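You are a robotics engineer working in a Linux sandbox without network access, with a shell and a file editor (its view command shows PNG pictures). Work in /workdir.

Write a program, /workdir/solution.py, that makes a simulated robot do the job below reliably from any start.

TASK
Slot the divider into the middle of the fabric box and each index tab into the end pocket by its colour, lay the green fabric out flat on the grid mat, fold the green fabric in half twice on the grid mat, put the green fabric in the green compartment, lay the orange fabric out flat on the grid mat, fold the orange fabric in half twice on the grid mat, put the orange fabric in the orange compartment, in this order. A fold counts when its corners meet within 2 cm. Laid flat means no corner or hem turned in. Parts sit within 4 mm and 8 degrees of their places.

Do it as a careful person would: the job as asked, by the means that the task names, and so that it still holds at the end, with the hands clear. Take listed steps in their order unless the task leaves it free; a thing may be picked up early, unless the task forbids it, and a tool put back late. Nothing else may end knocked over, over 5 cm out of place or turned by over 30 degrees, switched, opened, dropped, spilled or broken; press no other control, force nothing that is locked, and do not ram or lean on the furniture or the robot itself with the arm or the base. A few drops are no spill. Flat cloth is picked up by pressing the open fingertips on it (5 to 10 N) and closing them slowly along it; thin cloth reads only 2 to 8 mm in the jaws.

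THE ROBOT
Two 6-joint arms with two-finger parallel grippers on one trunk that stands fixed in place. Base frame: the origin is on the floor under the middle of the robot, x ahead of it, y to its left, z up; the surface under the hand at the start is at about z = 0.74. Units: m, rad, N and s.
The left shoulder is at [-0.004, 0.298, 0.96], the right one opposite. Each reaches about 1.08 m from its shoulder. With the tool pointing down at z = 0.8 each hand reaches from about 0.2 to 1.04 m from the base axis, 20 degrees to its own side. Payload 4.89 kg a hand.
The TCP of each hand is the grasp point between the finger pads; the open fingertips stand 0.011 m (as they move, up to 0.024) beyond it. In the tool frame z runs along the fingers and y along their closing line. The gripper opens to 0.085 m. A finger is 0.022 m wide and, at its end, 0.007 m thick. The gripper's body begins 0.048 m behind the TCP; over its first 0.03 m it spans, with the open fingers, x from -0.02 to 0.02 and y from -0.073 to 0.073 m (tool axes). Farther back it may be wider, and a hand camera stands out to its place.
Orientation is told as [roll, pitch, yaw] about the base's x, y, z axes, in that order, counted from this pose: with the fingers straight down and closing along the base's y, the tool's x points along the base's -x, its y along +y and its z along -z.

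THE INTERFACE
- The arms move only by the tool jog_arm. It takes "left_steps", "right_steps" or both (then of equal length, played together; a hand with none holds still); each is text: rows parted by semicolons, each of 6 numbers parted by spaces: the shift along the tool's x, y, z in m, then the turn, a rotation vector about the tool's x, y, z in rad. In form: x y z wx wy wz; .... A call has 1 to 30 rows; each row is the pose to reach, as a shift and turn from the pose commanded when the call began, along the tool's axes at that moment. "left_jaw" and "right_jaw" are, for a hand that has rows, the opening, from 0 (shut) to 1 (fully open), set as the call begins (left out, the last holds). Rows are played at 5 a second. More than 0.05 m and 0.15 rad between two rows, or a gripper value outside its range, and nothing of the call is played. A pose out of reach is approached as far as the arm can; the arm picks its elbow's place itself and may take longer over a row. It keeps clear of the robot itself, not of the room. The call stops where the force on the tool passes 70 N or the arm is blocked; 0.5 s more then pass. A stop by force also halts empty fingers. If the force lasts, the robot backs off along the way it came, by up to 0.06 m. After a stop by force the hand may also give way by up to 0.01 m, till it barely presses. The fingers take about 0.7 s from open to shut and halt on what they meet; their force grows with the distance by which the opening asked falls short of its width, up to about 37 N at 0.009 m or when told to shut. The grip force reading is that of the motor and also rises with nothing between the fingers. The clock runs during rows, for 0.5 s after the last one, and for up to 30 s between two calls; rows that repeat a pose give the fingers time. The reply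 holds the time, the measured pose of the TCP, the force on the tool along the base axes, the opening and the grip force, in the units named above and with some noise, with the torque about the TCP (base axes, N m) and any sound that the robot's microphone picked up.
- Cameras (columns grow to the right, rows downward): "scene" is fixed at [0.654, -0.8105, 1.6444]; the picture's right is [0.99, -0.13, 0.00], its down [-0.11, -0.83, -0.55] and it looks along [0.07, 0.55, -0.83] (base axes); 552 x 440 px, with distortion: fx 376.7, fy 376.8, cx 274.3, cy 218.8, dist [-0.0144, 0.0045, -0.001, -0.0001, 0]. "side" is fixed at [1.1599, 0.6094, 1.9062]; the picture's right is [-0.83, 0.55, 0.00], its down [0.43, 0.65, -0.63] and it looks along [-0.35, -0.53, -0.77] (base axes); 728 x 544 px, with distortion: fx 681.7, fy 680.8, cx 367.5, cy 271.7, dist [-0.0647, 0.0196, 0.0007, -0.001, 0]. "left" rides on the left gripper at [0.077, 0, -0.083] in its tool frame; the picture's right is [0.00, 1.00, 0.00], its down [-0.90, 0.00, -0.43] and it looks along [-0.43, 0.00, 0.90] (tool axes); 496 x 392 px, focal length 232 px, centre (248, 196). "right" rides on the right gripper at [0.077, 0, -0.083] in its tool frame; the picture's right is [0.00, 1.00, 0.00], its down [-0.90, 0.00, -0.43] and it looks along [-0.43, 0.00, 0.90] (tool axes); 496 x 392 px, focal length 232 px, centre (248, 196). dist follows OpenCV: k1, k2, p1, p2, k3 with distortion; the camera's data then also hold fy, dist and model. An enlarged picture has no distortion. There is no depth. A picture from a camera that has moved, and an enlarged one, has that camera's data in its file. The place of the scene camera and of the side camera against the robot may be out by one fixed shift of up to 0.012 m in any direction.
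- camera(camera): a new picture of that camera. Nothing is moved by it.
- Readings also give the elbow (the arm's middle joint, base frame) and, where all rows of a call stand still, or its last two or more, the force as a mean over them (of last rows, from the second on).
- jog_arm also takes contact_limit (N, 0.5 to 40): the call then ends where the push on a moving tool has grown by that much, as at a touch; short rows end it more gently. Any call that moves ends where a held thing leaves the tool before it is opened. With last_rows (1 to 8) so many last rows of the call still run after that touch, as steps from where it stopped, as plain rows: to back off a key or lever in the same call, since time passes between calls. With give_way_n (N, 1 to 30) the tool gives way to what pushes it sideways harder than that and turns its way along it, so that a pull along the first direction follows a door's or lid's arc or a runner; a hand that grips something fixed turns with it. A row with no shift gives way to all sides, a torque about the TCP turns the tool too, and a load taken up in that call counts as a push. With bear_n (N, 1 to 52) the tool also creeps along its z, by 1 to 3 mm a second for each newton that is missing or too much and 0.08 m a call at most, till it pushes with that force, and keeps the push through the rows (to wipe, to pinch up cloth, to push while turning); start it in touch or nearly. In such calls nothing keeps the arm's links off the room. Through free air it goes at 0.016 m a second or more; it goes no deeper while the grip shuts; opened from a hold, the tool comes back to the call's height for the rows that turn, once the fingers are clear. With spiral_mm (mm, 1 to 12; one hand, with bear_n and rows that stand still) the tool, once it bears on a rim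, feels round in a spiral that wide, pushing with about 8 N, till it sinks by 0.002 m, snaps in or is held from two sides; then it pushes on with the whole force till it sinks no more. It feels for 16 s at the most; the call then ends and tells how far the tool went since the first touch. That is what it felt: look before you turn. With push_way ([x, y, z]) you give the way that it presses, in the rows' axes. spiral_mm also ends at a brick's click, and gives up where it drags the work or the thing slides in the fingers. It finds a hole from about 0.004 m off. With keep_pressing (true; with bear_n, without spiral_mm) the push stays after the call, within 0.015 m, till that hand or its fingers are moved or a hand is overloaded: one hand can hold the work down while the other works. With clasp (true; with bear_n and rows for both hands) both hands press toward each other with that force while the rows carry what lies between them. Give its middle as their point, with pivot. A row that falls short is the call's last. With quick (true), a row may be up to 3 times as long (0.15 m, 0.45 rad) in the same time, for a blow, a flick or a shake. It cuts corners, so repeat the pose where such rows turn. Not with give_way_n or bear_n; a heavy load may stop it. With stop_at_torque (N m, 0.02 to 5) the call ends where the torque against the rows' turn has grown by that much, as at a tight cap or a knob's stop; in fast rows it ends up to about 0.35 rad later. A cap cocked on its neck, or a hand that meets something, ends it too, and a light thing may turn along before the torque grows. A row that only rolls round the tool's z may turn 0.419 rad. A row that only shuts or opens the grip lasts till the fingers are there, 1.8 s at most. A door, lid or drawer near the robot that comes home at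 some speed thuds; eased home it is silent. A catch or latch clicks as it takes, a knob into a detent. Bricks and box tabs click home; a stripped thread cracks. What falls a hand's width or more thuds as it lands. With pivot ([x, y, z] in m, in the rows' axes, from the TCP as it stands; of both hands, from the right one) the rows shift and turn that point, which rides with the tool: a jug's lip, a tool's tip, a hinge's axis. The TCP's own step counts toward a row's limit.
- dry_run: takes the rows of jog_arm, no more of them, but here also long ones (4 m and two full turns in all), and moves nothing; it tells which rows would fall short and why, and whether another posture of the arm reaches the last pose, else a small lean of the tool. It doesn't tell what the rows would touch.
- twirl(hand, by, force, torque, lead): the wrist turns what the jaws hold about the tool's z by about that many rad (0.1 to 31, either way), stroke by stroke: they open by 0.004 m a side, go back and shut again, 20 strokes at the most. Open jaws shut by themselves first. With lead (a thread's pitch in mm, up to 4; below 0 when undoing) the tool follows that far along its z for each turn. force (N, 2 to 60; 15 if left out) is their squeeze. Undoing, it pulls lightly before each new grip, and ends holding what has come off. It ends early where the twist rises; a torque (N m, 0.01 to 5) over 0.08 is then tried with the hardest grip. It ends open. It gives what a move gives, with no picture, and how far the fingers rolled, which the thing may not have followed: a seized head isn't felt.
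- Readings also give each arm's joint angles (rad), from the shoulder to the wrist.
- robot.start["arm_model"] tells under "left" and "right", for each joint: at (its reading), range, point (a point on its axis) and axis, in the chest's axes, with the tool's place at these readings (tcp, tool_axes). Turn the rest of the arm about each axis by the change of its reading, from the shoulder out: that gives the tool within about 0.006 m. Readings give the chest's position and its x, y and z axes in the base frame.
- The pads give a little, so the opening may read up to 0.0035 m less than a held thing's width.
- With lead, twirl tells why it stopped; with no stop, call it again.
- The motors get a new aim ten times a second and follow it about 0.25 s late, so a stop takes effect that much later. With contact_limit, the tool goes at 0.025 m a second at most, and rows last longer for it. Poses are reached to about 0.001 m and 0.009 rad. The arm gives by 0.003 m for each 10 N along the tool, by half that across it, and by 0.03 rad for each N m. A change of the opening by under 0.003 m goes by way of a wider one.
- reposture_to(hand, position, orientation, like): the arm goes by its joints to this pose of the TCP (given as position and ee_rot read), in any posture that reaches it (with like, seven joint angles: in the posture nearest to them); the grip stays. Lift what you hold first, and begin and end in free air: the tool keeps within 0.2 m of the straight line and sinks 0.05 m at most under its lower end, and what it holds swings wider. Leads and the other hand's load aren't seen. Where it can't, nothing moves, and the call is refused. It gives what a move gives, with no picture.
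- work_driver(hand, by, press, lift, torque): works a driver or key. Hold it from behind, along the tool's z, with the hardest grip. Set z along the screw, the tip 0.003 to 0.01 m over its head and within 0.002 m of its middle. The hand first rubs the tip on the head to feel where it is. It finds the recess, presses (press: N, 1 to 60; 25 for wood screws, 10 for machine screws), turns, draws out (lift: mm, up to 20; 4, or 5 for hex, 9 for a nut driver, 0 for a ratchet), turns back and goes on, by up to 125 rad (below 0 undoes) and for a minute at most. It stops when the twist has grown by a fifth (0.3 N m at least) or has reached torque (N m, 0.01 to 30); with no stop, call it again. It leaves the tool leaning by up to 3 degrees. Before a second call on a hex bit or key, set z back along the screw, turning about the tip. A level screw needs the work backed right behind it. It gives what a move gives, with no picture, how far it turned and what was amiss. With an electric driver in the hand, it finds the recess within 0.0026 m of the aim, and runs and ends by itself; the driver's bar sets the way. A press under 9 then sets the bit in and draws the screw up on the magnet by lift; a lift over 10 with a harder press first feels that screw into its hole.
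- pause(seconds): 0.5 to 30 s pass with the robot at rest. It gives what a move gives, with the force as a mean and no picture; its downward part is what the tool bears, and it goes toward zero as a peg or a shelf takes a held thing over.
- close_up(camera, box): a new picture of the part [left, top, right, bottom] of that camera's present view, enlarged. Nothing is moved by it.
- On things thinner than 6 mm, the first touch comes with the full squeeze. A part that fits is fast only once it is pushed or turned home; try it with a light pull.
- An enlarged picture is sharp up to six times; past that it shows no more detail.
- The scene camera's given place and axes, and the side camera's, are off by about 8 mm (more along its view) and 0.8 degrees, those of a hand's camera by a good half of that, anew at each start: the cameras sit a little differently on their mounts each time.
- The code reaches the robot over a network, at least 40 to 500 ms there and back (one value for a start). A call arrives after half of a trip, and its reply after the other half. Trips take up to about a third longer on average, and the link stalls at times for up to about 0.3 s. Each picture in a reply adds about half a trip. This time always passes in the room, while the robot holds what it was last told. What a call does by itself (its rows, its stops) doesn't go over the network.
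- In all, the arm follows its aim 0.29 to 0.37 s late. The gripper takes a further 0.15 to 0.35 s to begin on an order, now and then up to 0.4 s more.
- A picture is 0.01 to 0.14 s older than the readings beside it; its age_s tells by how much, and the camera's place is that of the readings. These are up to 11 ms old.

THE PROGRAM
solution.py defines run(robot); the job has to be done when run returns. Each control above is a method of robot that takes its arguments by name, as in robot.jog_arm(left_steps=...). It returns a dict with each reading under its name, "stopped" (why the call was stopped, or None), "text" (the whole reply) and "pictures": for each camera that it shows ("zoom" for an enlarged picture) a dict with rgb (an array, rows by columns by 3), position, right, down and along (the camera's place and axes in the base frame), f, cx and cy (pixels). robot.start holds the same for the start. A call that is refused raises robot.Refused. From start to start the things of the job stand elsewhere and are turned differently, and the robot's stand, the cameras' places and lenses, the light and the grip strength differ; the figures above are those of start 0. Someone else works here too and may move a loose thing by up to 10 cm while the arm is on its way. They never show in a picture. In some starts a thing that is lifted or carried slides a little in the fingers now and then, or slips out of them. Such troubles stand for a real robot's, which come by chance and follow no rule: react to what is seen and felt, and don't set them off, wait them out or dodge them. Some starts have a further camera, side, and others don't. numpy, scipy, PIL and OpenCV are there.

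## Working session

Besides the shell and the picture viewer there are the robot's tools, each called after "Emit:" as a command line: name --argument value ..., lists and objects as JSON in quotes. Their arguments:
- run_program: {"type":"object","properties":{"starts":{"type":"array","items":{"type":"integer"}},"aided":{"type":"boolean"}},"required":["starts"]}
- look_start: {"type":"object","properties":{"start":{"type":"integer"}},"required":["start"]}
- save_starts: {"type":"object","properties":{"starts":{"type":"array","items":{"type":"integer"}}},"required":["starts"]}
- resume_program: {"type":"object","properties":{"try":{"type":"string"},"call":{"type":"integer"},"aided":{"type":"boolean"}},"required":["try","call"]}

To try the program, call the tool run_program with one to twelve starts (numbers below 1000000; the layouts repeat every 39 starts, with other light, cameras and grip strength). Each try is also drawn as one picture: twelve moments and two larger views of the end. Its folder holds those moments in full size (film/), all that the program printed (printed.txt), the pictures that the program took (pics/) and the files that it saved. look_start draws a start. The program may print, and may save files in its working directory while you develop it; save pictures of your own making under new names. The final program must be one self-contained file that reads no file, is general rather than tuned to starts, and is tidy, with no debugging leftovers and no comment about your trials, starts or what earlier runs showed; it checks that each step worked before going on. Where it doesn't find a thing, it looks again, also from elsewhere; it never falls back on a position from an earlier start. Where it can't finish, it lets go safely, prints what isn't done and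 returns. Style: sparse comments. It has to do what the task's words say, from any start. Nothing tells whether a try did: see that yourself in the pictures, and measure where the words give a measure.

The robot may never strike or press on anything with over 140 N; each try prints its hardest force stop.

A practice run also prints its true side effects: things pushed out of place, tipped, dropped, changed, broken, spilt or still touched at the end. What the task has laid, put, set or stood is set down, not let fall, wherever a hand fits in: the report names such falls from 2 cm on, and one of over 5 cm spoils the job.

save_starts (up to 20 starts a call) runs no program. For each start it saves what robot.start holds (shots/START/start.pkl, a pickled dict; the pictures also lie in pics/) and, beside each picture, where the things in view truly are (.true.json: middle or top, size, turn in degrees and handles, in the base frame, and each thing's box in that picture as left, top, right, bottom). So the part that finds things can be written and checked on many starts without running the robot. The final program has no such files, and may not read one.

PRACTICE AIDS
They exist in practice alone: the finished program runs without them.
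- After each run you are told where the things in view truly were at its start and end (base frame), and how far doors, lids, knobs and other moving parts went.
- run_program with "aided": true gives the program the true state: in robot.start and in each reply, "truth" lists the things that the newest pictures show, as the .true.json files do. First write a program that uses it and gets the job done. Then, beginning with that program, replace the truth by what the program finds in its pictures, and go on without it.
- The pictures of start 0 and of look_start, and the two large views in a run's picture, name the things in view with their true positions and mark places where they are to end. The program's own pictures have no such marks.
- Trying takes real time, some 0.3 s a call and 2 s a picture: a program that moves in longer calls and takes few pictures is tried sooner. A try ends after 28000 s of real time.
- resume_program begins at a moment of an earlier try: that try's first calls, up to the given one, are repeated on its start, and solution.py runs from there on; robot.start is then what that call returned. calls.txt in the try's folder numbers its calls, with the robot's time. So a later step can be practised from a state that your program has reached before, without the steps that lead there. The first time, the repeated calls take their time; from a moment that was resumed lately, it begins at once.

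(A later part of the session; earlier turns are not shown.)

```bash
cd /workdir && cat src/10_vision.py src/30_cloth.py
```

```text
# ---------------------------------------------------------------- pictures

class View:
    """A picture with its camera's place; R's columns are the picture's right, down and along."""

    def __init__(self, picture, white=None):
        self.rgb = picture['rgb']
        self.p = np.array(picture['position'], float)
        self.R = Rotation.from_matrix(np.column_stack([picture[k] for k in ('right', 'down', 'along')])).as_matrix()
        self.f = np.array([picture['f'], picture.get('fy') or picture['f']], float)
        self.centre = np.array([picture['cx'], picture['cy']], float) - 0.5
        self.dist = np.zeros(5) if picture.get('dist') is None else np.array(picture['dist'], float)
        self.size = np.array(self.rgb.shape[1::-1])
        self.white = np.ones(3) if white is None else white

    def project(self, points):
        d = (np.asarray(points, float) - self.p) @ self.R
        xy = d[..., :2] / np.maximum(d[..., 2:], 1e-3)
        if self.dist.any():
            r2 = np.minimum((xy ** 2).sum(-1, keepdims=True), 1.5)
            xy = xy * (1 + self.dist[0] * r2 + self.dist[1] * r2 ** 2)
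        return xy * self.f + self.centre

    def rays(self, pixels):
        xy = (np.asarray(pixels, float) - self.centre) / self.f
        r2 = (xy ** 2).sum(-1, keepdims=True)
        xy = xy / (1 + self.dist[0] * r2 + self.dist[1] * r2 ** 2)
        d = np.concatenate([xy, np.ones_like(r2)], -1) @ self.R.T
        return d / np.linalg.norm(d, axis=-1, keepdims=True)

    def on_plane(self, pixels, z):
        d = self.rays(pixels)
        return self.p + d * (z - self.p[2]) / np.minimum(d[..., 2:], -1e-3)

    def inside(self, pixels, margin=0):
        return ((pixels >= margin) & (pixels <= self.size - 1 - margin)).all(-1)

    def scale(self, point):
        """Pixels per metre at a point."""
        return self.f[0] / max((point - self.p) @ self.R[:, 2], 0.02)

    def tones(self, blur=0.8):
        """Log ratios red/green and blue/green after white balance, and the brightness."""
        rgb = cv2.GaussianBlur(self.rgb.astype(np.float32), (0, 0), blur) / self.white.astype(np.float32)
        log = np.log(rgb + 4)
        return log[..., 0] - log[..., 1], log[..., 2] - log[..., 1], rgb.mean(-1)


def sample(image, pixels, order=1):
    return ndimage.map_coordinates(image, [pixels[..., 1], pixels[..., 0]], order=order, mode='nearest')


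def disc(radius):
    return cv2.getStructuringElement(cv2.MORPH_ELLIPSE, (2 * max(int(round(radius)), 1) + 1,) * 2)


def morph(mask, operation, radius):
    return cv2.morphologyEx(mask.astype(np.uint8), operation, disc(radius)) > 0


def blobs(mask, least=1):
    """The connected patches of a mask, largest first."""
    n, labels, stats, _ = cv2.connectedComponentsWithStats(mask.astype(np.uint8))
    order = 1 + np.argsort(-stats[1:, cv2.CC_STAT_AREA])
    return [labels == i for i in order[:12] if stats[i, cv2.CC_STAT_AREA] >= least]


def outline(mask):
    contours = cv2.findContours(mask.astype(np.uint8), cv2.RETR_EXTERNAL, cv2.CHAIN_APPROX_NONE)[0]
    return max(contours, key=len)[:, 0].astype(float)


class Chart:
    """A level map of part of the table, with its first axis along the columns."""

    def __init__(self, centre, half, step, angle=0.0):
        self.step, self.axes = step, np.array([heading(angle), heading(angle + np.pi / 2)])
        self.origin = centre - np.asarray(half) @ self.axes
        columns, rows = (int(2 * h / step) + 1 for h in half)
        self.points = self.place(np.stack(np.meshgrid(np.arange(columns), np.arange(rows)), -1))

    def place(self, cells):
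        return self.origin + np.asarray(cells, float) * self.step @ self.axes

    def cell(self, points):
        return (points - self.origin) @ self.axes.T / self.step

    def draw(self, view, image):
        """The image as it lies on the map; zero where the view does not reach."""
        pixels = view.project(self.points).astype(np.float32)
        return cv2.remap(image.astype(np.float32), pixels, None, cv2.INTER_LINEAR)


def find_edges(view, image, points, tangents, reach, signs=None):
    """Searches across projected edges for the steepest step; gives pixels, normals and steepness."""
    pixels = view.project(points)
    along = view.project(points + 1e-4 * tangents) - pixels
    along /= np.maximum(np.linalg.norm(along, axis=1, keepdims=True), 1e-9)
    normals = along[:, ::-1] * [1, -1]
    if signs is not None:
        normals *= np.sign(((view.project(points + 1e-4 * signs) - pixels) * normals).sum(1, keepdims=True) + 1e-12)
    offsets = np.arange(-np.ceil(reach) - 2, np.ceil(reach) + 2.1, 0.5)
    lines = pixels[:, None] + offsets[:, None] * normals[:, None]
    layers = image.reshape(image.shape[:2] + (-1,)).transpose(2, 0, 1)
    profile = np.array([sum(sample(layer, lines + k * along[:, None]) for k in (-2, 0, 2)) / 3 for layer in layers])
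    slope = ndimage.gaussian_filter1d(profile, 2.0, axis=2, order=1, mode='nearest') * 2
    slope = np.linalg.norm(slope, axis=0) if signs is None else slope[0]
    best = 3 + (slope * (1 - 0.3 * (offsets / offsets[-1]) ** 2))[:, 3:-3].argmax(1)
    before, peak, after = (slope[np.arange(len(best)), best + k] for k in (-1, 0, 1))
    shift = np.clip(0.5 * (before - after) / np.minimum(before - 2 * peak + after, -1e-9), -1, 1)
    found = pixels + (offsets[best] + 0.5 * shift)[:, None] * normals
    usable = view.inside(lines[:, 0], 2) & view.inside(lines[:, -1], 2) & (np.abs(shift) < 1)
    return found, normals, np.where(usable, peak, 0.0)


def rectangle(half_u, half_v, spacing):
    """Points round a rectangle, with the directions along and out of its sides."""
    points, tangents, normals = [], [], []
    for out, reach, span in (([1, 0, 0], half_u, half_v), ([0, 1, 0], half_v, half_u)):
        for out in (np.array(out, float), -np.array(out, float)):
            along = np.cross(UP, out)
            for s in np.arange(-span + spacing, span - spacing / 2, spacing):
                points.append(out * reach + along * s)
                tangents.append(along)
                normals.append(out)
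    return np.array(points), np.array(tangents), np.array(normals)


class Frame:
    """Where a thing is and how it is turned."""

    def __init__(self, p, R):
        self.p, self.R = np.array(p, float), np.array(R, float)

    @classmethod
    def flat(cls, p, angle):
        return cls(p, turn(angle * UP))

    def place(self, local):
        return self.p + np.asarray(local, float) @ self.R.T

    def local(self, points):
        return (np.asarray(points, float) - self.p) @ self.R

    def nudged(self, change):
        """Shifted and turned along its own axes."""
        return Frame(self.place(change[:3]), self.R @ turn(change[3:]))

    def holding(self, inner):
        return Frame(self.place(inner.p), self.R @ inner.R)

    def relative(self, other):
        return Frame(self.local(other.p), self.R.T @ other.R)

    def inverse(self):
        return Frame(-self.p @ self.R, self.R.T)


# ---------------------------------------------------------------- cameras and the mat

MAT = np.array([0.32, 0.35])
TABLE_GUESS = 0.74


def mat_blue(view):
    red, blue, bright = view.tones()
    return (blue - red > 0.25) & (blue > 0.08) & (bright > 35)


def spot_mat(views):
    """The grid mat's rough place, from the view that shows most of it."""
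    chart = Chart(np.array([0.8, 0.0, TABLE_GUESS]), (0.55, 1.0), 0.004)
    best = (0.6, None)
    for view in views:
        for blob in blobs(morph(chart.draw(view, mat_blue(view)) > 0.5, cv2.MORPH_OPEN, 2), 2000):
            corners = chart.place(cv2.boxPoints(cv2.minAreaRect(outline(blob).astype(np.float32))))
            sides = sorted([corners[1] - corners[0], corners[2] - corners[1]], key=norm)
            misfit = np.abs([norm(s) for s in sides] / MAT - 1).max()
            score = min(blob.sum() * chart.step ** 2 / MAT.prod(), 1) - 5 * misfit
            if score > best[0]:
                best = (score, Frame.flat(corners.mean(0), wrap(bearing(sides[0]), np.pi)))
    return best[1]


def table_white(view, mat):
    """A camera's colour cast, from the bare table just outside the mat."""
    pixels = view.project(mat.place(rectangle(*(MAT / 2 + 0.015), 0.005)[0]))
    pixels = pixels[view.inside(pixels, 2)].astype(int)
    rgb = cv2.blur(view.rgb, (3, 3))[pixels[:, 1], pixels[:, 0]] + 1.0
    tone = np.log(rgb / rgb[:, 1:2])
    pale = (np.abs(tone - [0.07, 0, -0.03]).max(1) < 0.25) & (rgb[:, 1] > 60) & (rgb.max(1) < 252)
    return np.exp(np.median(tone[pale], axis=0)) if pale.sum() > 10 else None


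def calibrate(shots, mat):
    """Fits the mat's place and each hand camera's seat to the mat's edges in several views."""
    points, tangents, normals = rectangle(*(MAT / 2), 0.008)
    hands = sorted({hand for hand, _ in shots})
    given = [Frame(view.p, view.R) for _, view in shots]
    spread = np.r_[[0.05, 0.05, 0.002], 0.2, np.tile([0.006] * 3 + [0.012] * 3, len(hands))]

    def seat(x):
        seats = {hand: x[4 + 6 * i:10 + 6 * i] for i, hand in enumerate(hands)}
        for (hand, view), frame in zip(shots, given):
            moved = frame.nudged(seats[hand])
            view.p, view.R = moved.p, moved.R
        return mat.nudged(np.r_[x[:3], 0, 0, x[3]]), seats

    def misses(x):
        placed = seat(x)[0].place(points)
        return [((view.project(placed[keep]) - found) * across).sum(1) for (_, view), (keep, found, across) in zip(shots, edges)]

    x = np.zeros(len(spread))
    tones = [(view.tones(), np.sqrt(view.rgb[..., 0].astype(np.float32))) for _, view in shots]
    for reach in (24, 12, 6, 3, 2):
        now, edges = seat(x)[0], []
        for (_, view), ((red, blue, bright), image) in zip(shots, tones):
            found, across, steep = find_edges(view, image, now.place(points), tangents @ now.R.T, reach, normals @ now.R.T)
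            inner, outer = found - 6 * across, found + 5 * across
            keep = (steep > 0.1) & (sample(blue - red, inner) > 0.2) & (np.abs(sample(blue - red, outer)) < 0.15)
            edges.append((keep, found[keep], across[keep]))
        x = least_squares(lambda x: np.r_[np.concatenate(misses(x)), 0.7 * x / spread], x, x_scale=spread,
                          loss='soft_l1', f_scale=reach / 5, max_nfev=12).x
    fits = {hand: np.concatenate([m for m, (h, _) in zip(misses(x), shots) if h == hand]) for hand in hands}
    if any(len(m) < 150 or np.median(np.abs(m)) > 0.8 for m in fits.values()):
        raise Trouble('the hand cameras do not agree on the mat')
    return seat(x)


class Eyes:
    """Takes pictures and corrects them for colour cast and for the hand cameras' seats."""

    def __init__(self, body):
        self.body = body
        self.first = {name: View(picture) for name, picture in body.now['pictures'].items()}
        self.fixed = [name for name in self.first if name not in HANDS]
        self.white = {}
        self.seats = {hand: np.zeros(6) for hand in HANDS}
        self.mounts = {hand: Frame(*body.pose(hand)).relative(self.first[hand]) for hand in HANDS}

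    def expected(self, camera, pose=None):
        """The view as the camera would give it, for aiming."""
        view = View.__new__(View)
        view.__dict__.update(self.first[camera].__dict__)
        if camera in HANDS:
            frame = Frame(*(pose or self.body.pose(camera))).holding(self.mounts[camera]).nudged(self.seats[camera])
            view.p, view.R = frame.p, frame.R
        return view

    def look(self, camera, points=None, margin=0.02):
        """A new picture, enlarged to what lies round the given points."""
        view = self.expected(camera)
        box = None
        if points is not None:
            pixels, pad = view.project(points), margin * view.scale(np.mean(points, axis=0))
            low, high = pixels.min(0) - pad, pixels.max(0) + pad
            size = np.minimum(np.maximum(high - low, view.size / 6), view.size)
            corner = np.clip((low + high - size) / 2, 0, view.size - size)
            box = [int(v) for v in np.r_[corner, corner + size]] if (size < 0.9 * view.size).all() else None
        robot = self.body.robot
        reply = robot.camera(camera=camera) if box is None else robot.close_up(camera=camera, box=box)
        view = View(next(iter(reply['pictures'].values())), self.white.get(camera))
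        if camera in HANDS:
            view.tool = Frame(view.p, view.R).holding(self.mounts[camera].inverse())
            frame = Frame(view.p, view.R).nudged(self.seats[camera])
            view.p, view.R = frame.p, frame.R
        return view

    def aimed(self, hand, target, direction, distance, closing):
        """The tool's pose at which its camera sees a target from a distance, clear of the fingers."""
        R = tool_frame(direction, closing) @ turn([0.0, 0.2, 0.0])
        return target - unit(direction) * distance - R @ self.mounts[hand].p, R


# ---------------------------------------------------------------- seeing the fabrics

SIDE = 0.25


def dyed(view, colour):
    red, blue, bright = view.tones()
    if colour == 'green':
        return (red < -0.13) & (blue < -0.06) & (bright > 12)
    return (red > 0.22) & (blue < -0.08) & (blue > -1.55 * red) & (bright > 12)


def cloth_mask(view, colour, near, allowed=True):
    """The fabric's pixels: its dyed squares or stripes, and the pale threads among them."""
    mm = view.scale(near) / 1000
    core = morph(dyed(view, colour) & allowed, cv2.MORPH_OPEN, 0.6 * mm)
    fringe = morph(core, cv2.MORPH_DILATE, 5.5 * mm)
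    bluish = view.tones()[1] > 0.11
    around = [cv2.GaussianBlur((m & ~fringe).astype(np.float32), (0, 0), 4 * mm) for m in (bluish, ~bluish)]
    mask = morph(core, cv2.MORPH_CLOSE, 6 * mm) | (fringe & (around[0] > 4 * around[1]))
    return morph(mask & ~bluish, cv2.MORPH_CLOSE, 1.2 * mm)


def fit_line(points):
    """A point on the line through most of the points, and its direction in their order."""
    x, y, px, py = cv2.fitLine(points[:, :2].astype(np.float32) * 1000, cv2.DIST_HUBER, 1.0, 0.01, 0.01).ravel()
    along = np.array([x, y, 0.0])
    return np.array([px / 1000, py / 1000, points[0, 2]]), along * np.sign(along @ (points[-1] - points[0]))


def crossing(first, second):
    (p, a), (q, b) = first, second
    return p + a * np.cross(q - p, b)[2] / np.cross(a, b)[2]


class Corner:
    """Where two hems meet, or would meet if the tip were not turned in."""

    def __init__(self, tip, inward, index, missing=0.0, merit=0.0):
        self.tip, self.inward, self.index, self.missing, self.merit = tip, inward, index, missing, merit

    def side(self, sense):
        """The direction of the hem that leaves the corner in this sense round the outline."""
        return turn(-sense * np.pi / 4 * UP) @ self.inward


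Hem = collections.namedtuple('Hem', 'corner sense length end')


class Cloth:
    """A fabric as it lies in one picture: its outline, hems and corners."""

    def __init__(self, view, colour, near, half=0.27, free=None):
        self.chart = chart = Chart(near, (half, half), 0.001)
        mask = chart.draw(view, cloth_mask(view, colour, near)) > 0.5
        patches = blobs(mask if free is None else mask & free(chart.points), 400)
        if not patches:
            raise Trouble('the %s fabric is not in view' % colour)
        self.mask = ndimage.binary_fill_holes(patches[0])
        self.area = self.mask.sum() * chart.step ** 2
        self.middle = chart.points[self.mask].mean(0)
        edge = outline(self.mask)[::-1]
        run = np.r_[0, np.cumsum(np.linalg.norm(np.diff(edge, axis=0), axis=1))]
        edge = np.column_stack([np.interp(np.arange(run[-1]), run, c) for c in edge.T])
        self.edge = chart.place(ndimage.gaussian_filter1d(edge, 1.0, axis=0, mode='wrap'))
        self.seen = view.inside(view.project(self.edge), 3) & (np.abs(self.edge - near).max(1) < half - 0.004)
        self.read_weave(view)
        self.corners = self.find_corners()

    def read_weave(self, view):
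        """Marks the stretches of the outline that run with the pattern, as hems do and most folds do not."""
        ink = self.chart.draw(view, np.log(view.rgb[..., 2] + 4.0))
        self.ink = ink = cv2.GaussianBlur(ink, (0, 0), 1.0) - cv2.GaussianBlur(ink, (0, 0), 6.0)
        slope = (cv2.Sobel(ink, -1, 1, 0) + 1j * cv2.Sobel(ink, -1, 0, 1)) * morph(self.mask, cv2.MORPH_ERODE, 3)
        weave = np.abs(slope) ** 2 * np.exp(4j * np.angle(slope))
        cells = self.chart.cell(self.edge)
        local = sum(k * sample(cv2.GaussianBlur(part, (0, 0), 6), cells) for k, part in ((1, weave.real), (1j, weave.imag)))
        along = np.roll(self.edge, -7, 0) - np.roll(self.edge, 7, 0)
        slant = np.abs(wrap(np.arctan2(along[:, 1], along[:, 0]) - np.angle(local) / 4, np.pi / 2))
        self.hem = (slant < 0.25) & self.seen

    def evenness(self, tip, first, second):
        """How much of the pattern inside a corner is explained by threads along its two hems."""
        steps = np.arange(0.0, 0.032, 0.001)
        patch = sample(self.ink, self.chart.cell(tip + steps[:, None, None] * first + steps[:, None] * second))
        return float((patch.mean(0).var() + patch.mean(1).var()) / (patch.var() + 1e-6))

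    def stretch(self, first, last):
        return np.arange(first, last) % len(self.edge)

    def find_corners(self):
        along = np.roll(self.edge, -8, 0) - np.roll(self.edge, 8, 0)
        before, after = np.roll(along, 22, 0), np.roll(along, -22, 0)
        bend = np.arctan2(np.cross(before, after)[:, 2], (before * after).sum(1))
        found = []
        for i in np.flatnonzero((bend > 0.7) & self.seen)[::3]:
            for gap, length in ((4, 24), (6, 44), (16, 40), (28, 40)):
                sides = self.stretch(i - gap - length, i - gap), self.stretch(i + gap, i + gap + length)
                hem = min(self.hem[side].mean() for side in sides)
                if hem < 0.6:
                    continue
                lines = [fit_line(self.edge[side]) for side in sides]
                if np.cross(lines[0][1], lines[1][1])[2] < 0.92:
                    continue
                tip, inward = crossing(*lines), unit(lines[1][1] - lines[0][1])
                ragged = max(np.abs(np.cross(self.edge[side] - p, a)[:, 2]).mean() for side, (p, a) in zip(sides, lines))
                missing = max(((self.edge[self.stretch(i - gap, i + gap)] - tip) @ inward).min(), 0.0)
                even = self.evenness(tip + inward * (0.01 + missing), -lines[0][1], lines[1][1])
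                merit = hem * np.sqrt(even) * min(1.0, 0.6 + length / 100) - 150 * ragged - 10 * missing
                found.append(Corner(tip, inward, i, missing, merit))
        corners = []
        for corner in sorted(found, key=lambda c: -c.merit):
            if corner.merit > 0.1 and all(norm(corner.tip - c.tip) > 0.04 for c in corners):
                corners.append(corner)
        return corners

    def spot(self, index):
        """A point of the outline, with the directions along it and into the cloth."""
        point, along = fit_line(self.edge[self.stretch(index - 14, index + 15)])
        return point, along, np.cross(UP, along)

    def hems(self):
        """The hems that run from a corner: that corner, the sense round the outline, the length and the far corner."""
        along = np.roll(self.edge, -6, 0) - np.roll(self.edge, 6, 0)
        before, after = np.roll(along, 9, 0), np.roll(along, -9, 0)
        straight = np.abs(np.arctan2(np.cross(before, after)[:, 2], (before * after).sum(1))) < 0.55
        good = straight & (ndimage.uniform_filter1d(self.hem.astype(float), 21, mode='wrap') > 0.4)
        corners, found = [c for c in self.corners if c.merit > 0.35], []
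        for corner, sense in itertools.product(corners, (1, -1)):
            walk = (corner.index + sense * np.arange(30, 240)) % len(self.edge)
            run = 30 + int(np.argmin(np.r_[good[walk], False]))
            length, end = run * self.chart.step + corner.missing, None
            for other in corners:
                side = (corner.index + sense * np.arange(sense * (other.index - corner.index) % len(self.edge))) % len(self.edge)
                apart = norm(other.tip - corner.tip)
                if 0.85 * SIDE < apart < 1.08 * SIDE and len(side) * self.chart.step < 1.1 * apart and self.hem[side[15:-15]].mean() > 0.65:
                    length, end = apart, other
            found.append(Hem(corner, sense, length, end))
        return found

    def point(self):
        """The sharpest point of the outline, for want of a true corner."""
        before, after = (np.roll(self.edge, k, 0) - self.edge for k in (30, -30))
        depth = np.cross(after, before)[:, 2] / np.linalg.norm(after - before, axis=1)
        i = int(np.argmax(np.where(self.seen, depth, -1)))
        return Corner(self.edge[i], level(before[i] + after[i]), i)

    def box(self, direction):
        """Middle, axis, length and width of the rectangle that the outline fills, with the axis nearest a direction."""
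        points = cv2.boxPoints(cv2.minAreaRect(self.edge[:, :2].astype(np.float32)))
        points = np.column_stack([points, np.full(4, self.edge[0, 2])])
        lines = []
        for a, b in zip(points, np.roll(points, -1, 0)):
            off = np.abs(np.cross(self.edge - a, unit(b - a))[:, 2])
            share = (self.edge - a) @ (b - a) / norm(b - a) ** 2
            lines.append(fit_line(self.edge[(off < 0.03) & (np.abs(share - 0.5) < 0.35)]))
        points = np.array([crossing(a, b) for a, b in zip(lines, lines[1:] + lines[:1])])
        first, second = (points[1] - points[0] + points[2] - points[3]) / 2, (points[3] - points[0] + points[2] - points[1]) / 2
        first, second = sorted([first, second], key=lambda v: -abs(unit(v) @ direction))
        return points.mean(0), np.cross(unit(second), UP) * np.sign(np.cross(unit(second), UP) @ direction), norm(first), norm(second)
```

```bash
cd /workdir && cat src/40_fabric.py
```

```text
# ---------------------------------------------------------------- handling the fabrics

FINGERTIP = 0.0245
PLEAT = 0.034
DEPTH = 0.032
MARGIN = 0.016
EDGE = 0.01
HOLDING = 0.0007
LANE = -0.045
LAYS = [(np.array([-0.015, 0.025]), 0.0), (np.array([-0.03, 0.025]), 0.15), (np.array([-0.04, 0.0]), 0.5)]


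def raised(pose, by):
    return pose[0] + by * UP, pose[1]


def gap(grips):
    return norm(at_height(grips['left'].point - grips['right'].point, 0.0))


class Grip:
    """One hand's pinch: the fingers close along 'inward', which points to the bulk of the cloth."""

    def __init__(self, arm, point, inward, side, tilt=0.0):
        self.arm, self.point, self.inward, self.side, self.tilt = arm, point, inward, side, tilt
        self.table, self.roll = point[2], 0.0

    def start(self):
        self.roll = 0.0
        return self.pose(self.point, self.inward)

    def pose(self, point, inward):
        """The fingertips at a point, leant out no more than the reach asks; None if that does not help."""
        out, down = self.arm.outward(point), point[2] < self.table + 0.03
        axis = inward * np.sign(np.cross(out, inward)[2]) if down else np.cross(UP, out)
        for lean in (0.0, 0.08, 0.16, 0.25, 0.35) + (() if down else (0.5, 0.65, 0.8)):
            R = turn(-axis * lean) @ leaning(self.side * inward, self.tilt)
            p = point - R @ [-0.009 * np.clip(R[2, 0] / 0.2, -1, 1), 0, FINGERTIP]
            q = self.arm.solve(p + (0.06 * UP if down else 0.025 * out), R, any_roll=True)
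            if q is not None:
                self.roll += wrap(q[5] - self.roll)
                return p, turn(self.arm.forward(q)[3][5] * (np.clip(self.roll, -2.85, 2.85) - self.roll)) @ R
        return None


class Fabric:
    """Spreads one fabric on the mat, folds it and puts it away."""

    def __init__(self, cell, colour):
        self.cell, self.body, self.eyes, self.mat, self.colour = cell, cell.body, cell.eyes, cell.mat, colour
        self.held, self.left_at = {}, []

    def flat(self, point):
        return at_height(point, self.mat.p[2])

    def tip(self, hand):
        p, R = self.body.pose(hand)
        return p + FINGERTIP * R[:, 2]

    def survey(self, near=None, tag='survey'):
        """The fabric from above; looks again, and elsewhere, till all of it is in the picture."""
        near = self.mat.p if near is None else self.flat(near)
        for attempt in range(4):
            out = self.body.arms['right'].outward(near)
            pose = self.eyes.aimed('right', near, 0.1 * out - UP, 0.42, self.mat.R[:, 1])
            self.body.travel({'right': pose, 'left': self.cell.park('left')}, {hand: FULL_OPEN for hand in HANDS})
            view = self.eyes.look('right', near + rectangle(0.18, 0.2, 0.05)[0] @ self.mat.R.T, 0.0, tag=tag)
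            try:
                cloth = Cloth(view, self.colour, near + 0.002 * UP, free=self.cell.free)
            except Trouble:
                near = self.flat(self.cell.find_heap(self.colour))
                continue
            if cloth.seen.mean() > 0.98 or attempt >= 2:
                return cloth
            near = self.flat(cloth.middle)
        raise Trouble('the %s fabric is not in view' % self.colour)

    def rate(self, grips, stations):
        """How well these grips can be taken and carried through the stations; None if they cannot."""
        body, score = self.body, 0.0
        trial = {hand: copy.copy(grip) for hand, grip in {**self.held, **grips}.items()}
        for station in [None] + stations:
            poses = {hand: grip.pose(*station[hand]) if station else grip.start() if hand in grips else body.pose(hand)
                     for hand, grip in trial.items()}
            if None in poses.values() or not all(self.cell.clear(*pose) for pose in poses.values()):
                return None
            room = body.room(poses) if len(poses) == 2 else 1.0
            if room < 0.012:
                return None
            score += min(room, 0.06) - 0.3 * sum(1 + R[2, 2] for _, R in poses.values())
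            score -= sum(0.003 * abs(grip.roll) + 0.2 * max(abs(grip.roll) - 2.7, 0) for grip in trial.values())
        return score

    def choose(self, wanted, plan, hands=None, tilts=(0.0,)):
        """The best grips for a list of (point, inward), judged there and at the stations that plan(grips) gives."""
        if hands is None:
            hands = HANDS if (wanted[0][0] - wanted[1][0]) @ self.mat.R @ [-0.5, 1, 0] > 0 else HANDS[::-1]
        options = []
        for tilt, sides in itertools.product(tilts, itertools.product((1, -1), repeat=len(wanted))):
            grips = {}
            for hand, side, (point, inward), (other, _) in zip(hands, sides, wanted, wanted[::-1]):
                away = np.sign(leaning(side * inward)[:, 0] @ (point - other))
                grips[hand] = Grip(self.body.arms[hand], self.flat(point), inward, side, tilt * away)
            score = self.rate(grips, plan({**self.held, **grips}))
            if score is not None:
                options.append((score, grips))
        return max(options, key=lambda option: option[0])[1] if options else None

    def pinch(self, grips, opening=PLEAT):
        if grips is None:
            raise Trouble('the %s fabric is out of reach' % self.colour)
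        body = self.body
        poses = {hand: grip.start() for hand, grip in grips.items()}
        body.travel({hand: raised(pose, 0.06) for hand, pose in poses.items()}, {hand: opening for hand in grips})
        body.sweep({hand: [raised(pose, 0.004)] for hand, pose in poses.items()}, 0.12)
        body.stay(grips, 4, bear_n=7)
        body.stay(grips, 5, 0.0, bear_n=7)
        body.sweep({hand: [raised(body.pose(hand), 0.025)] for hand in grips}, 0.1)
        self.held.update(grips)
        note('pinched', [(h, body.width(h), body.now[h + '_gripper_force']) for h in grips])
        self.check_hold()

    def check_hold(self):
        if any(self.body.width(hand) < HOLDING for hand in self.held):
            raise Trouble('the %s fabric is not in the fingers' % self.colour)

    def carry(self, stations, speed=0.2, free=None, **options):
        """Takes the held points through stations, each a dict of hand: (point, inward); a free hand goes to its pose."""
        routes = {hand: [grip.pose(*s[hand]) for s in stations] for hand, grip in self.held.items()}
        if any(pose is None for route in routes.values() for pose in route):
            raise Trouble('the way with the %s fabric is out of reach' % self.colour)
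        stopped = self.body.sweep({**routes, **{hand: [pose] for hand, pose in (free or {}).items()}}, speed, **options)
        for hand, grip in self.held.items():
            grip.point, grip.inward = stations[-1][hand]
        self.check_hold()
        if stopped:
            raise Trouble(stopped)

    def shake(self, way, times=3):
        paths = {}
        for hand in self.held:
            p, R = self.body.pose(hand)
            paths[hand] = [(p + s * np.asarray(way), R) for s in [0.5, 0.5, -0.5, -0.5] * times + [0, 0]]
        self.body.play(paths, quick=True)
        self.check_hold()

    def smooth_out(self, force=3):
        """Undoes the pleats: opens the fingers while they press, and draws the slack outward."""
        body, opening = self.body, PLEAT + 0.006
        body.stay(self.held, 3, bear_n=force)
        body.stay(self.held, 5, opening, bear_n=force)
        paths = {}
        for hand, grip in self.held.items():
            p, R = body.pose(hand)
            paths[hand] = [(p - grip.side * level(R[:, 1]) * s * (opening / 2 + 0.003), R) for s in np.linspace(0.25, 1, 4)]
        body.play(paths, bear_n=force)
        self.let_go(opening, 0)

    def let_go(self, opening=0.03, rows=3):
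        if rows:
            self.body.stay(self.held, rows, opening)
        self.body.sweep({hand: [raised(self.body.pose(hand), 0.06)] for hand in self.held}, 0.15, {hand: opening for hand in self.held})
        self.left_at, self.held = [grip.point for grip in self.held.values()], {}

    def set_down(self):
        """Lays whatever is still held on the mat and opens the fingers."""
        body = self.body
        empty = [hand for hand in self.held if body.width(hand) < HOLDING]
        self.held = {hand: grip for hand, grip in self.held.items() if hand not in empty}
        if empty:
            body.sweep({hand: [raised(body.pose(hand), 0.05)] for hand in empty}, jaws={hand: PLEAT for hand in empty})
        if not self.held:
            return
        if len(self.held) == 1:
            body.travel({hand: self.cell.park(hand) for hand in HANDS if hand not in self.held})
        middle = np.mean([self.tip(hand) for hand in self.held], axis=0)
        goal = self.mat.place([-0.05, 0.03, 0.012])
        shifts = [at_height(goal - middle, 0.0), goal - middle]
        body.sweep({hand: [(body.pose(hand)[0] + shift, body.pose(hand)[1]) for shift in shifts] for hand in self.held}, 0.15)
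        self.let_go()

    def pair(self, middle, angle, span, height, inwards):
        """A station with the left hand and the right a span apart, on a line turned from the mat's width."""
        frame = Frame.flat(self.mat.place([*middle, height]), bearing(self.mat.R[:, 0]) + angle)
        return {hand: (frame.place([0, sign * span / 2, 0]), frame.R @ inwards[hand]) for hand, sign in zip(HANDS, (1, -1))}

    def course(self, end, angle, lead, span, inwards, hang=0.215):
        """The stations that lay a hanging sheet down, with its lower edge trailing and the hands about 'end' at last."""
        steps = ((-hang - 0.055, hang + 0.04), (-hang - 0.03, hang - 0.005), (-0.035, 0.04), (0.012, 0.012), (0.0, 0.004))
        return [self.pair(end + lead * s * heading(angle)[:2], angle, span, z, inwards) for s, z in steps]

    def tauten(self, most):
        """Draws the right hand away from the left till the cloth pulls; gives the span that is just taut."""
        p, R = self.body.pose('right')
        away = level(self.tip('right') - self.tip('left'))
        self.body.play({'right': [(p + away * s, R) for s in np.arange(0.004, most, 0.004)]}, contact_limit=2.0)
        self.check_hold()
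        pull = (self.body.force('left') - self.body.force('right')) @ away / 2
        span = norm(self.tip('right') - self.tip('left'))
        note('taut %.3f %.3f %.1f' % (span, norm(self.body.pose('right')[0] - p), pull))
        return span - 0.003 - 0.0006 * np.clip(pull, 0, 12)

    def lay(self, course, slack, shake=None):
        """Hangs the fabric from both hands, taut, and lays it down along course(span)."""
        first, second = course(gap(self.held) - 0.012)[0], course(gap(self.held) - 0.012)[-1]
        over = {hand: (at_height((first[hand][0] + second[hand][0]) / 2, self.mat.p[2] + 0.3), first[hand][1]) for hand in HANDS}
        self.carry([over], ease=True)
        stations = course(self.tauten(slack))
        if shake is not None:
            self.cell.snapshot('taut')
            self.shake(shake)
        self.carry(stations[:1], ease=True)
        self.cell.snapshot('sheet')
        self.carry(stations[1:], 0.12)

    @staticmethod
    def by_corner(corner, sense):
        """Where to pinch next to a corner so that the pleat lies along one of its hems."""
        along, inward = corner.side(sense), corner.side(-sense)
        return corner.tip + along * (MARGIN + 1.4 * corner.missing) + inward * DEPTH, inward

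    def hem_plan(self, cloth):
        """Grips at both ends of the most promising hem, and the course to lay it on; None if no long hem is in reach."""
        options = []
        for hem in cloth.hems():
            wanted = [self.by_corner(hem.corner, hem.sense)]
            if hem.end:
                wanted.append(self.by_corner(hem.end, -hem.sense))
            else:
                point, _, inward = cloth.spot(hem.corner.index + hem.sense * int(hem.length / cloth.chart.step - 28))
                wanted.append((point + inward * DEPTH, inward))
            score = min(hem.length, 0.24) + 0.05 * (hem.corner.merit + (hem.end.merit if hem.end else 0.2))
            score -= 0.03 * sum(norm(point - spot) < 0.06 for point, _ in wanted for spot in self.left_at)
            if hem.length > 0.15 and hem.corner.merit > 0.55:
                options.append((-score, len(options), wanted))
        for (_, _, wanted), (centre, angle) in itertools.product(sorted(options)[:4], LAYS):
            def course(grips, span):
                across = grips['left'].point - grips['right'].point
                lead = -np.sign(sum(np.cross(grip.inward, across)[2] for grip in grips.values()))
                end = centre + lead * (SIDE / 2 - DEPTH) * heading(angle)[:2]
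                return self.course(end, angle, lead, span, {hand: np.array([-lead, 0, 0]) for hand in HANDS})
            tilts = (0.0, 0.2, 0.38) if norm(wanted[0][0] - wanted[1][0]) < 0.17 else (0.0,)
            grips = self.choose(wanted, lambda grips: course(grips, gap(grips))[::3], tilts=tilts)
            if grips:
                taken = {hand: copy.copy(grip) for hand, grip in grips.items()}
                note('hem', [self.mat.local(g.point)[:2].round(2).tolist() for g in grips.values()], angle, [g.tilt for g in grips.values()])
                return grips, lambda span: course(taken, span)
        return None

    def lay_out(self, grips, course):
        self.pinch(grips)
        self.lay(course, 0.06)
        self.smooth_out()

    def corner_spots(self, cloth):
        """Places to hang the fabric from, best first, each with the direction in which the cloth lies from there."""
        far = lambda point: min([norm(point - spot) for spot in self.left_at] + [0.25]) if self.left_at else 0.25
        options = []
        for hem in cloth.hems():
            point, inward = self.by_corner(hem.corner, hem.sense)
            if VARIANT == 2:
                point, inward = hem.corner.tip + 0.036 * hem.corner.inward, hem.corner.inward
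            options.append((hem.corner.merit + 3 * min(hem.length, 0.1) + 5 * far(point), point, inward, hem.corner.inward))
        before, after = (np.roll(cloth.edge, k, 0) - cloth.edge for k in (30, -30))
        depth = np.cross(after, before)[:, 2] / np.linalg.norm(after - before, axis=1)
        for i in np.flatnonzero((depth == ndimage.maximum_filter1d(depth, 61, mode='wrap')) & cloth.seen & (depth > 0.005)):
            way = level(before[i] + after[i])
            options.append((15 * depth[i] + 5 * far(cloth.edge[i]), cloth.edge[i] + 0.028 * way, way, way))
        options = [(score + self.cell.chance.uniform(0, 0.15), *rest) for score, *rest in options]
        return [rest for _, *rest in sorted(options, key=lambda option: -option[0])]

    def tail_plan(self, view):
        """A grip on the trailing hem, well away from its corner, and the course to lay the fabric on from there."""
        cloth = Cloth(view, self.colour, self.mat.place([LANE, 0.0, 0.002]), free=self.cell.free)
        held = self.held['right'].point
        length = np.linalg.norm(cloth.edge - held, axis=1).max()
        hems = [hem for hem in cloth.hems() if norm(hem.corner.tip - held) > max(length - 0.03, 0.26)]
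        note('tail %.3f' % length, [(round(h.corner.merit, 2), round(h.length, 3)) for h in hems])
        for hem in sorted((hem for hem in hems if hem.length > 0.095), key=lambda hem: -hem.length):
            for run, sense, angle in itertools.product((np.clip(hem.length - 0.03, 0.075, 0.16), 0.075), (1,), (0.3, 0.6)):
                point, along, inward = cloth.spot(hem.corner.index + hem.sense * int(run / cloth.chart.step))
                def course(grips, span):
                    back = turn((np.pi / 2 - bearing(grips['left'].point - grips['right'].point)) * UP)
                    return self.course(np.array([0.04, -0.015]), angle, 1, span, {h: back @ g.inward for h, g in grips.items()}, 0.19)
                grips = self.choose([(point + EDGE * inward, along)], lambda grips: course(grips, 0.29)[::3], ['left'])
                if grips:
                    taken = {hand: copy.copy(grip) for hand, grip in {**self.held, **grips}.items()}
                    note('run %.3f' % run, angle)
                    return length, (grips, lambda span: course(taken, span))
        return length, None

    def stretch_out(self, cloth):
        """Hangs the fabric from a corner, takes the trailing hem in the other hand, and lays it down taut between them."""
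        out, across = self.body.arms['left'].outward(self.mat.p), self.mat.R[:, 1]
        station = lambda v, z, swing: {'right': (self.mat.place([LANE, v, z]), turn(swing * UP) @ across)}
        for point, inward, bulk in self.corner_spots(cloth):
            swing = wrap(bearing(inward) - bearing(bulk)) * (VARIANT == 0)
            grips = self.choose([(point, inward)], lambda _: [station(-0.22, 0.0, swing)], ['right'])
            if grips:
                break
        self.pinch(grips)
        grip = self.held['right']
        note('corner', self.mat.local(grip.point))
        self.carry([{'right': (grip.point + 0.25 * UP, grip.inward)}, station(0.0, 0.41, swing)], ease=True, free=self.cell.watcher())
        self.cell.watch('hang')
        for way in SHAKES:
            self.shake(self.mat.R @ way)
            self.body.wait(0.5)
            self.cell.watch('hang')
        near = self.mat.place([LANE, 0.03, 0.0])
        onlooker = self.eyes.aimed('left', near, 0.45 * out - UP, 0.35, np.cross(UP, out))
        way = -np.sign(grip.roll * grip.arm.forward(self.body.joints('right'))[3][5][2])
        for extra in (0.0, way * np.pi / 2, way * np.pi):
            self.carry([station(0.15, 0.36, swing + extra)], ease=True, free={'left': self.cell.park('left')})
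            self.carry([station(0.135, 0.32, swing + extra), station(-0.22, 0.03, swing + extra)], 0.15)
            self.body.travel({'left': onlooker}, {'left': FULL_OPEN})
            length, plan = self.tail_plan(self.eyes.look('left', [near], 0.17, tag='tail'))
            if plan or length < 0.26:
                break
        if not plan:
            self.carry([station(-0.22, 0.004, 0.0)], 0.12, free={'left': self.cell.park('left')})
            return self.smooth_out()
        self.pinch(plan[0])
        self.lay(plan[1], 0.12, SHAKE2)
        self.let_go()

    def is_flat(self, cloth):
        corners = sorted(cloth.corners[:4], key=lambda c: c.index)
        return (len(corners) == 4 and cloth.area > 0.93 * SIDE ** 2 and max(c.missing for c in corners) < 0.006
                and all(abs(norm(a.tip - b.tip) - SIDE) < 0.016 for a, b in zip(corners, corners[1:] + corners[:1])))

    def spread(self, near, tries=6):
        cloth, idle = self.survey(near), 0
        for k in range(tries + 1):
            note('cloth %.4f' % cloth.area, ['%s %.2f %.0f' % (self.mat.local(c.tip)[:2].round(2), c.merit, 1000 * c.missing) for c in cloth.corners])
            if self.is_flat(cloth) or k == tries or self.body.now['time'] > TIME_LIMIT:
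                return cloth
            plan = self.hem_plan(cloth) if idle < 2 else None
            try:
                if plan:
                    note('lay_out')
                    self.lay_out(*plan)
                else:
                    note('stretch_out')
                    self.stretch_out(cloth)
            except Trouble as trouble:
                note(trouble)
                self.set_down()
            before, cloth = cloth, self.survey(self.mat.place([0.0, 0.0 if len(self.left_at) == 2 else -0.04, 0.0]))
            idle = idle + (cloth.area < min(before.area + 0.004, 0.05)) if plan else 0

    def halve(self, box, angle, middle, lead, hands=2, force=7):
        """Lifts the fabric by its middle line, so that the halves hang together, and lays them down as one."""
        centre, along, length, width = box
        span, hang = (width - 0.03) * (hands - 1), (length - PLEAT) / 2
        sense = np.sign(along @ turn(angle * UP) @ self.mat.R[:, 0])
        inwards = {hand: np.array([sense, 0, 0]) for hand in HANDS}
        station = lambda s, z: self.pair(middle + lead * heading(angle)[:2] * s, angle, span, z, inwards)
        wanted = [(centre + sign * sense * np.cross(UP, along) * span / 2, along) for sign in (1, -1)][:hands]
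        grips = self.choose(wanted, lambda _: station(hang / 2, 0.0), [HANDS[-hands:]], (0.0, 0.38) if span < 0.15 and hands == 2 else (0.0,))
        self.pinch(grips, force=force)
        self.carry([{hand: (grip.point + (hang + 0.025) * UP, grip.inward) for hand, grip in grips.items()}], 0.12)
        self.carry([station(-hang / 2 - 0.05, hang + 0.025)], ease=True)
        self.cell.snapshot('halves')
        self.carry([station(s, z) for s, z in ((-hang / 2 - 0.03, hang - 0.005), (hang / 2 - 0.035, 0.035), (hang / 2 - 0.005, 0.006))], 0.1)
        self.let_go()

    def stow(self, spine, inward, floor, way):
        self.pinch(self.choose([(spine + inward * 0.012, inward)], lambda _: {'left': (floor, -way)}, [('left',)]), 0.036)
        grip = self.held['left']
        self.carry([{'left': (grip.point + 0.06 * UP + inward * 0.02, inward)}, {'left': (grip.point + 0.19 * UP + inward * 0.05, inward)},
                    {'left': (floor - way * 0.06 + 0.2 * UP, -way)}], ease=True)
        self.cell.snapshot('packet')
        self.carry([{'left': (floor + way * s + z * UP, -way)} for s, z in ((-0.062, 0.112), (-0.045, 0.09), (0.025, 0.035), (0.047, 0.008))], 0.08)
        self.let_go(0.022)
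```

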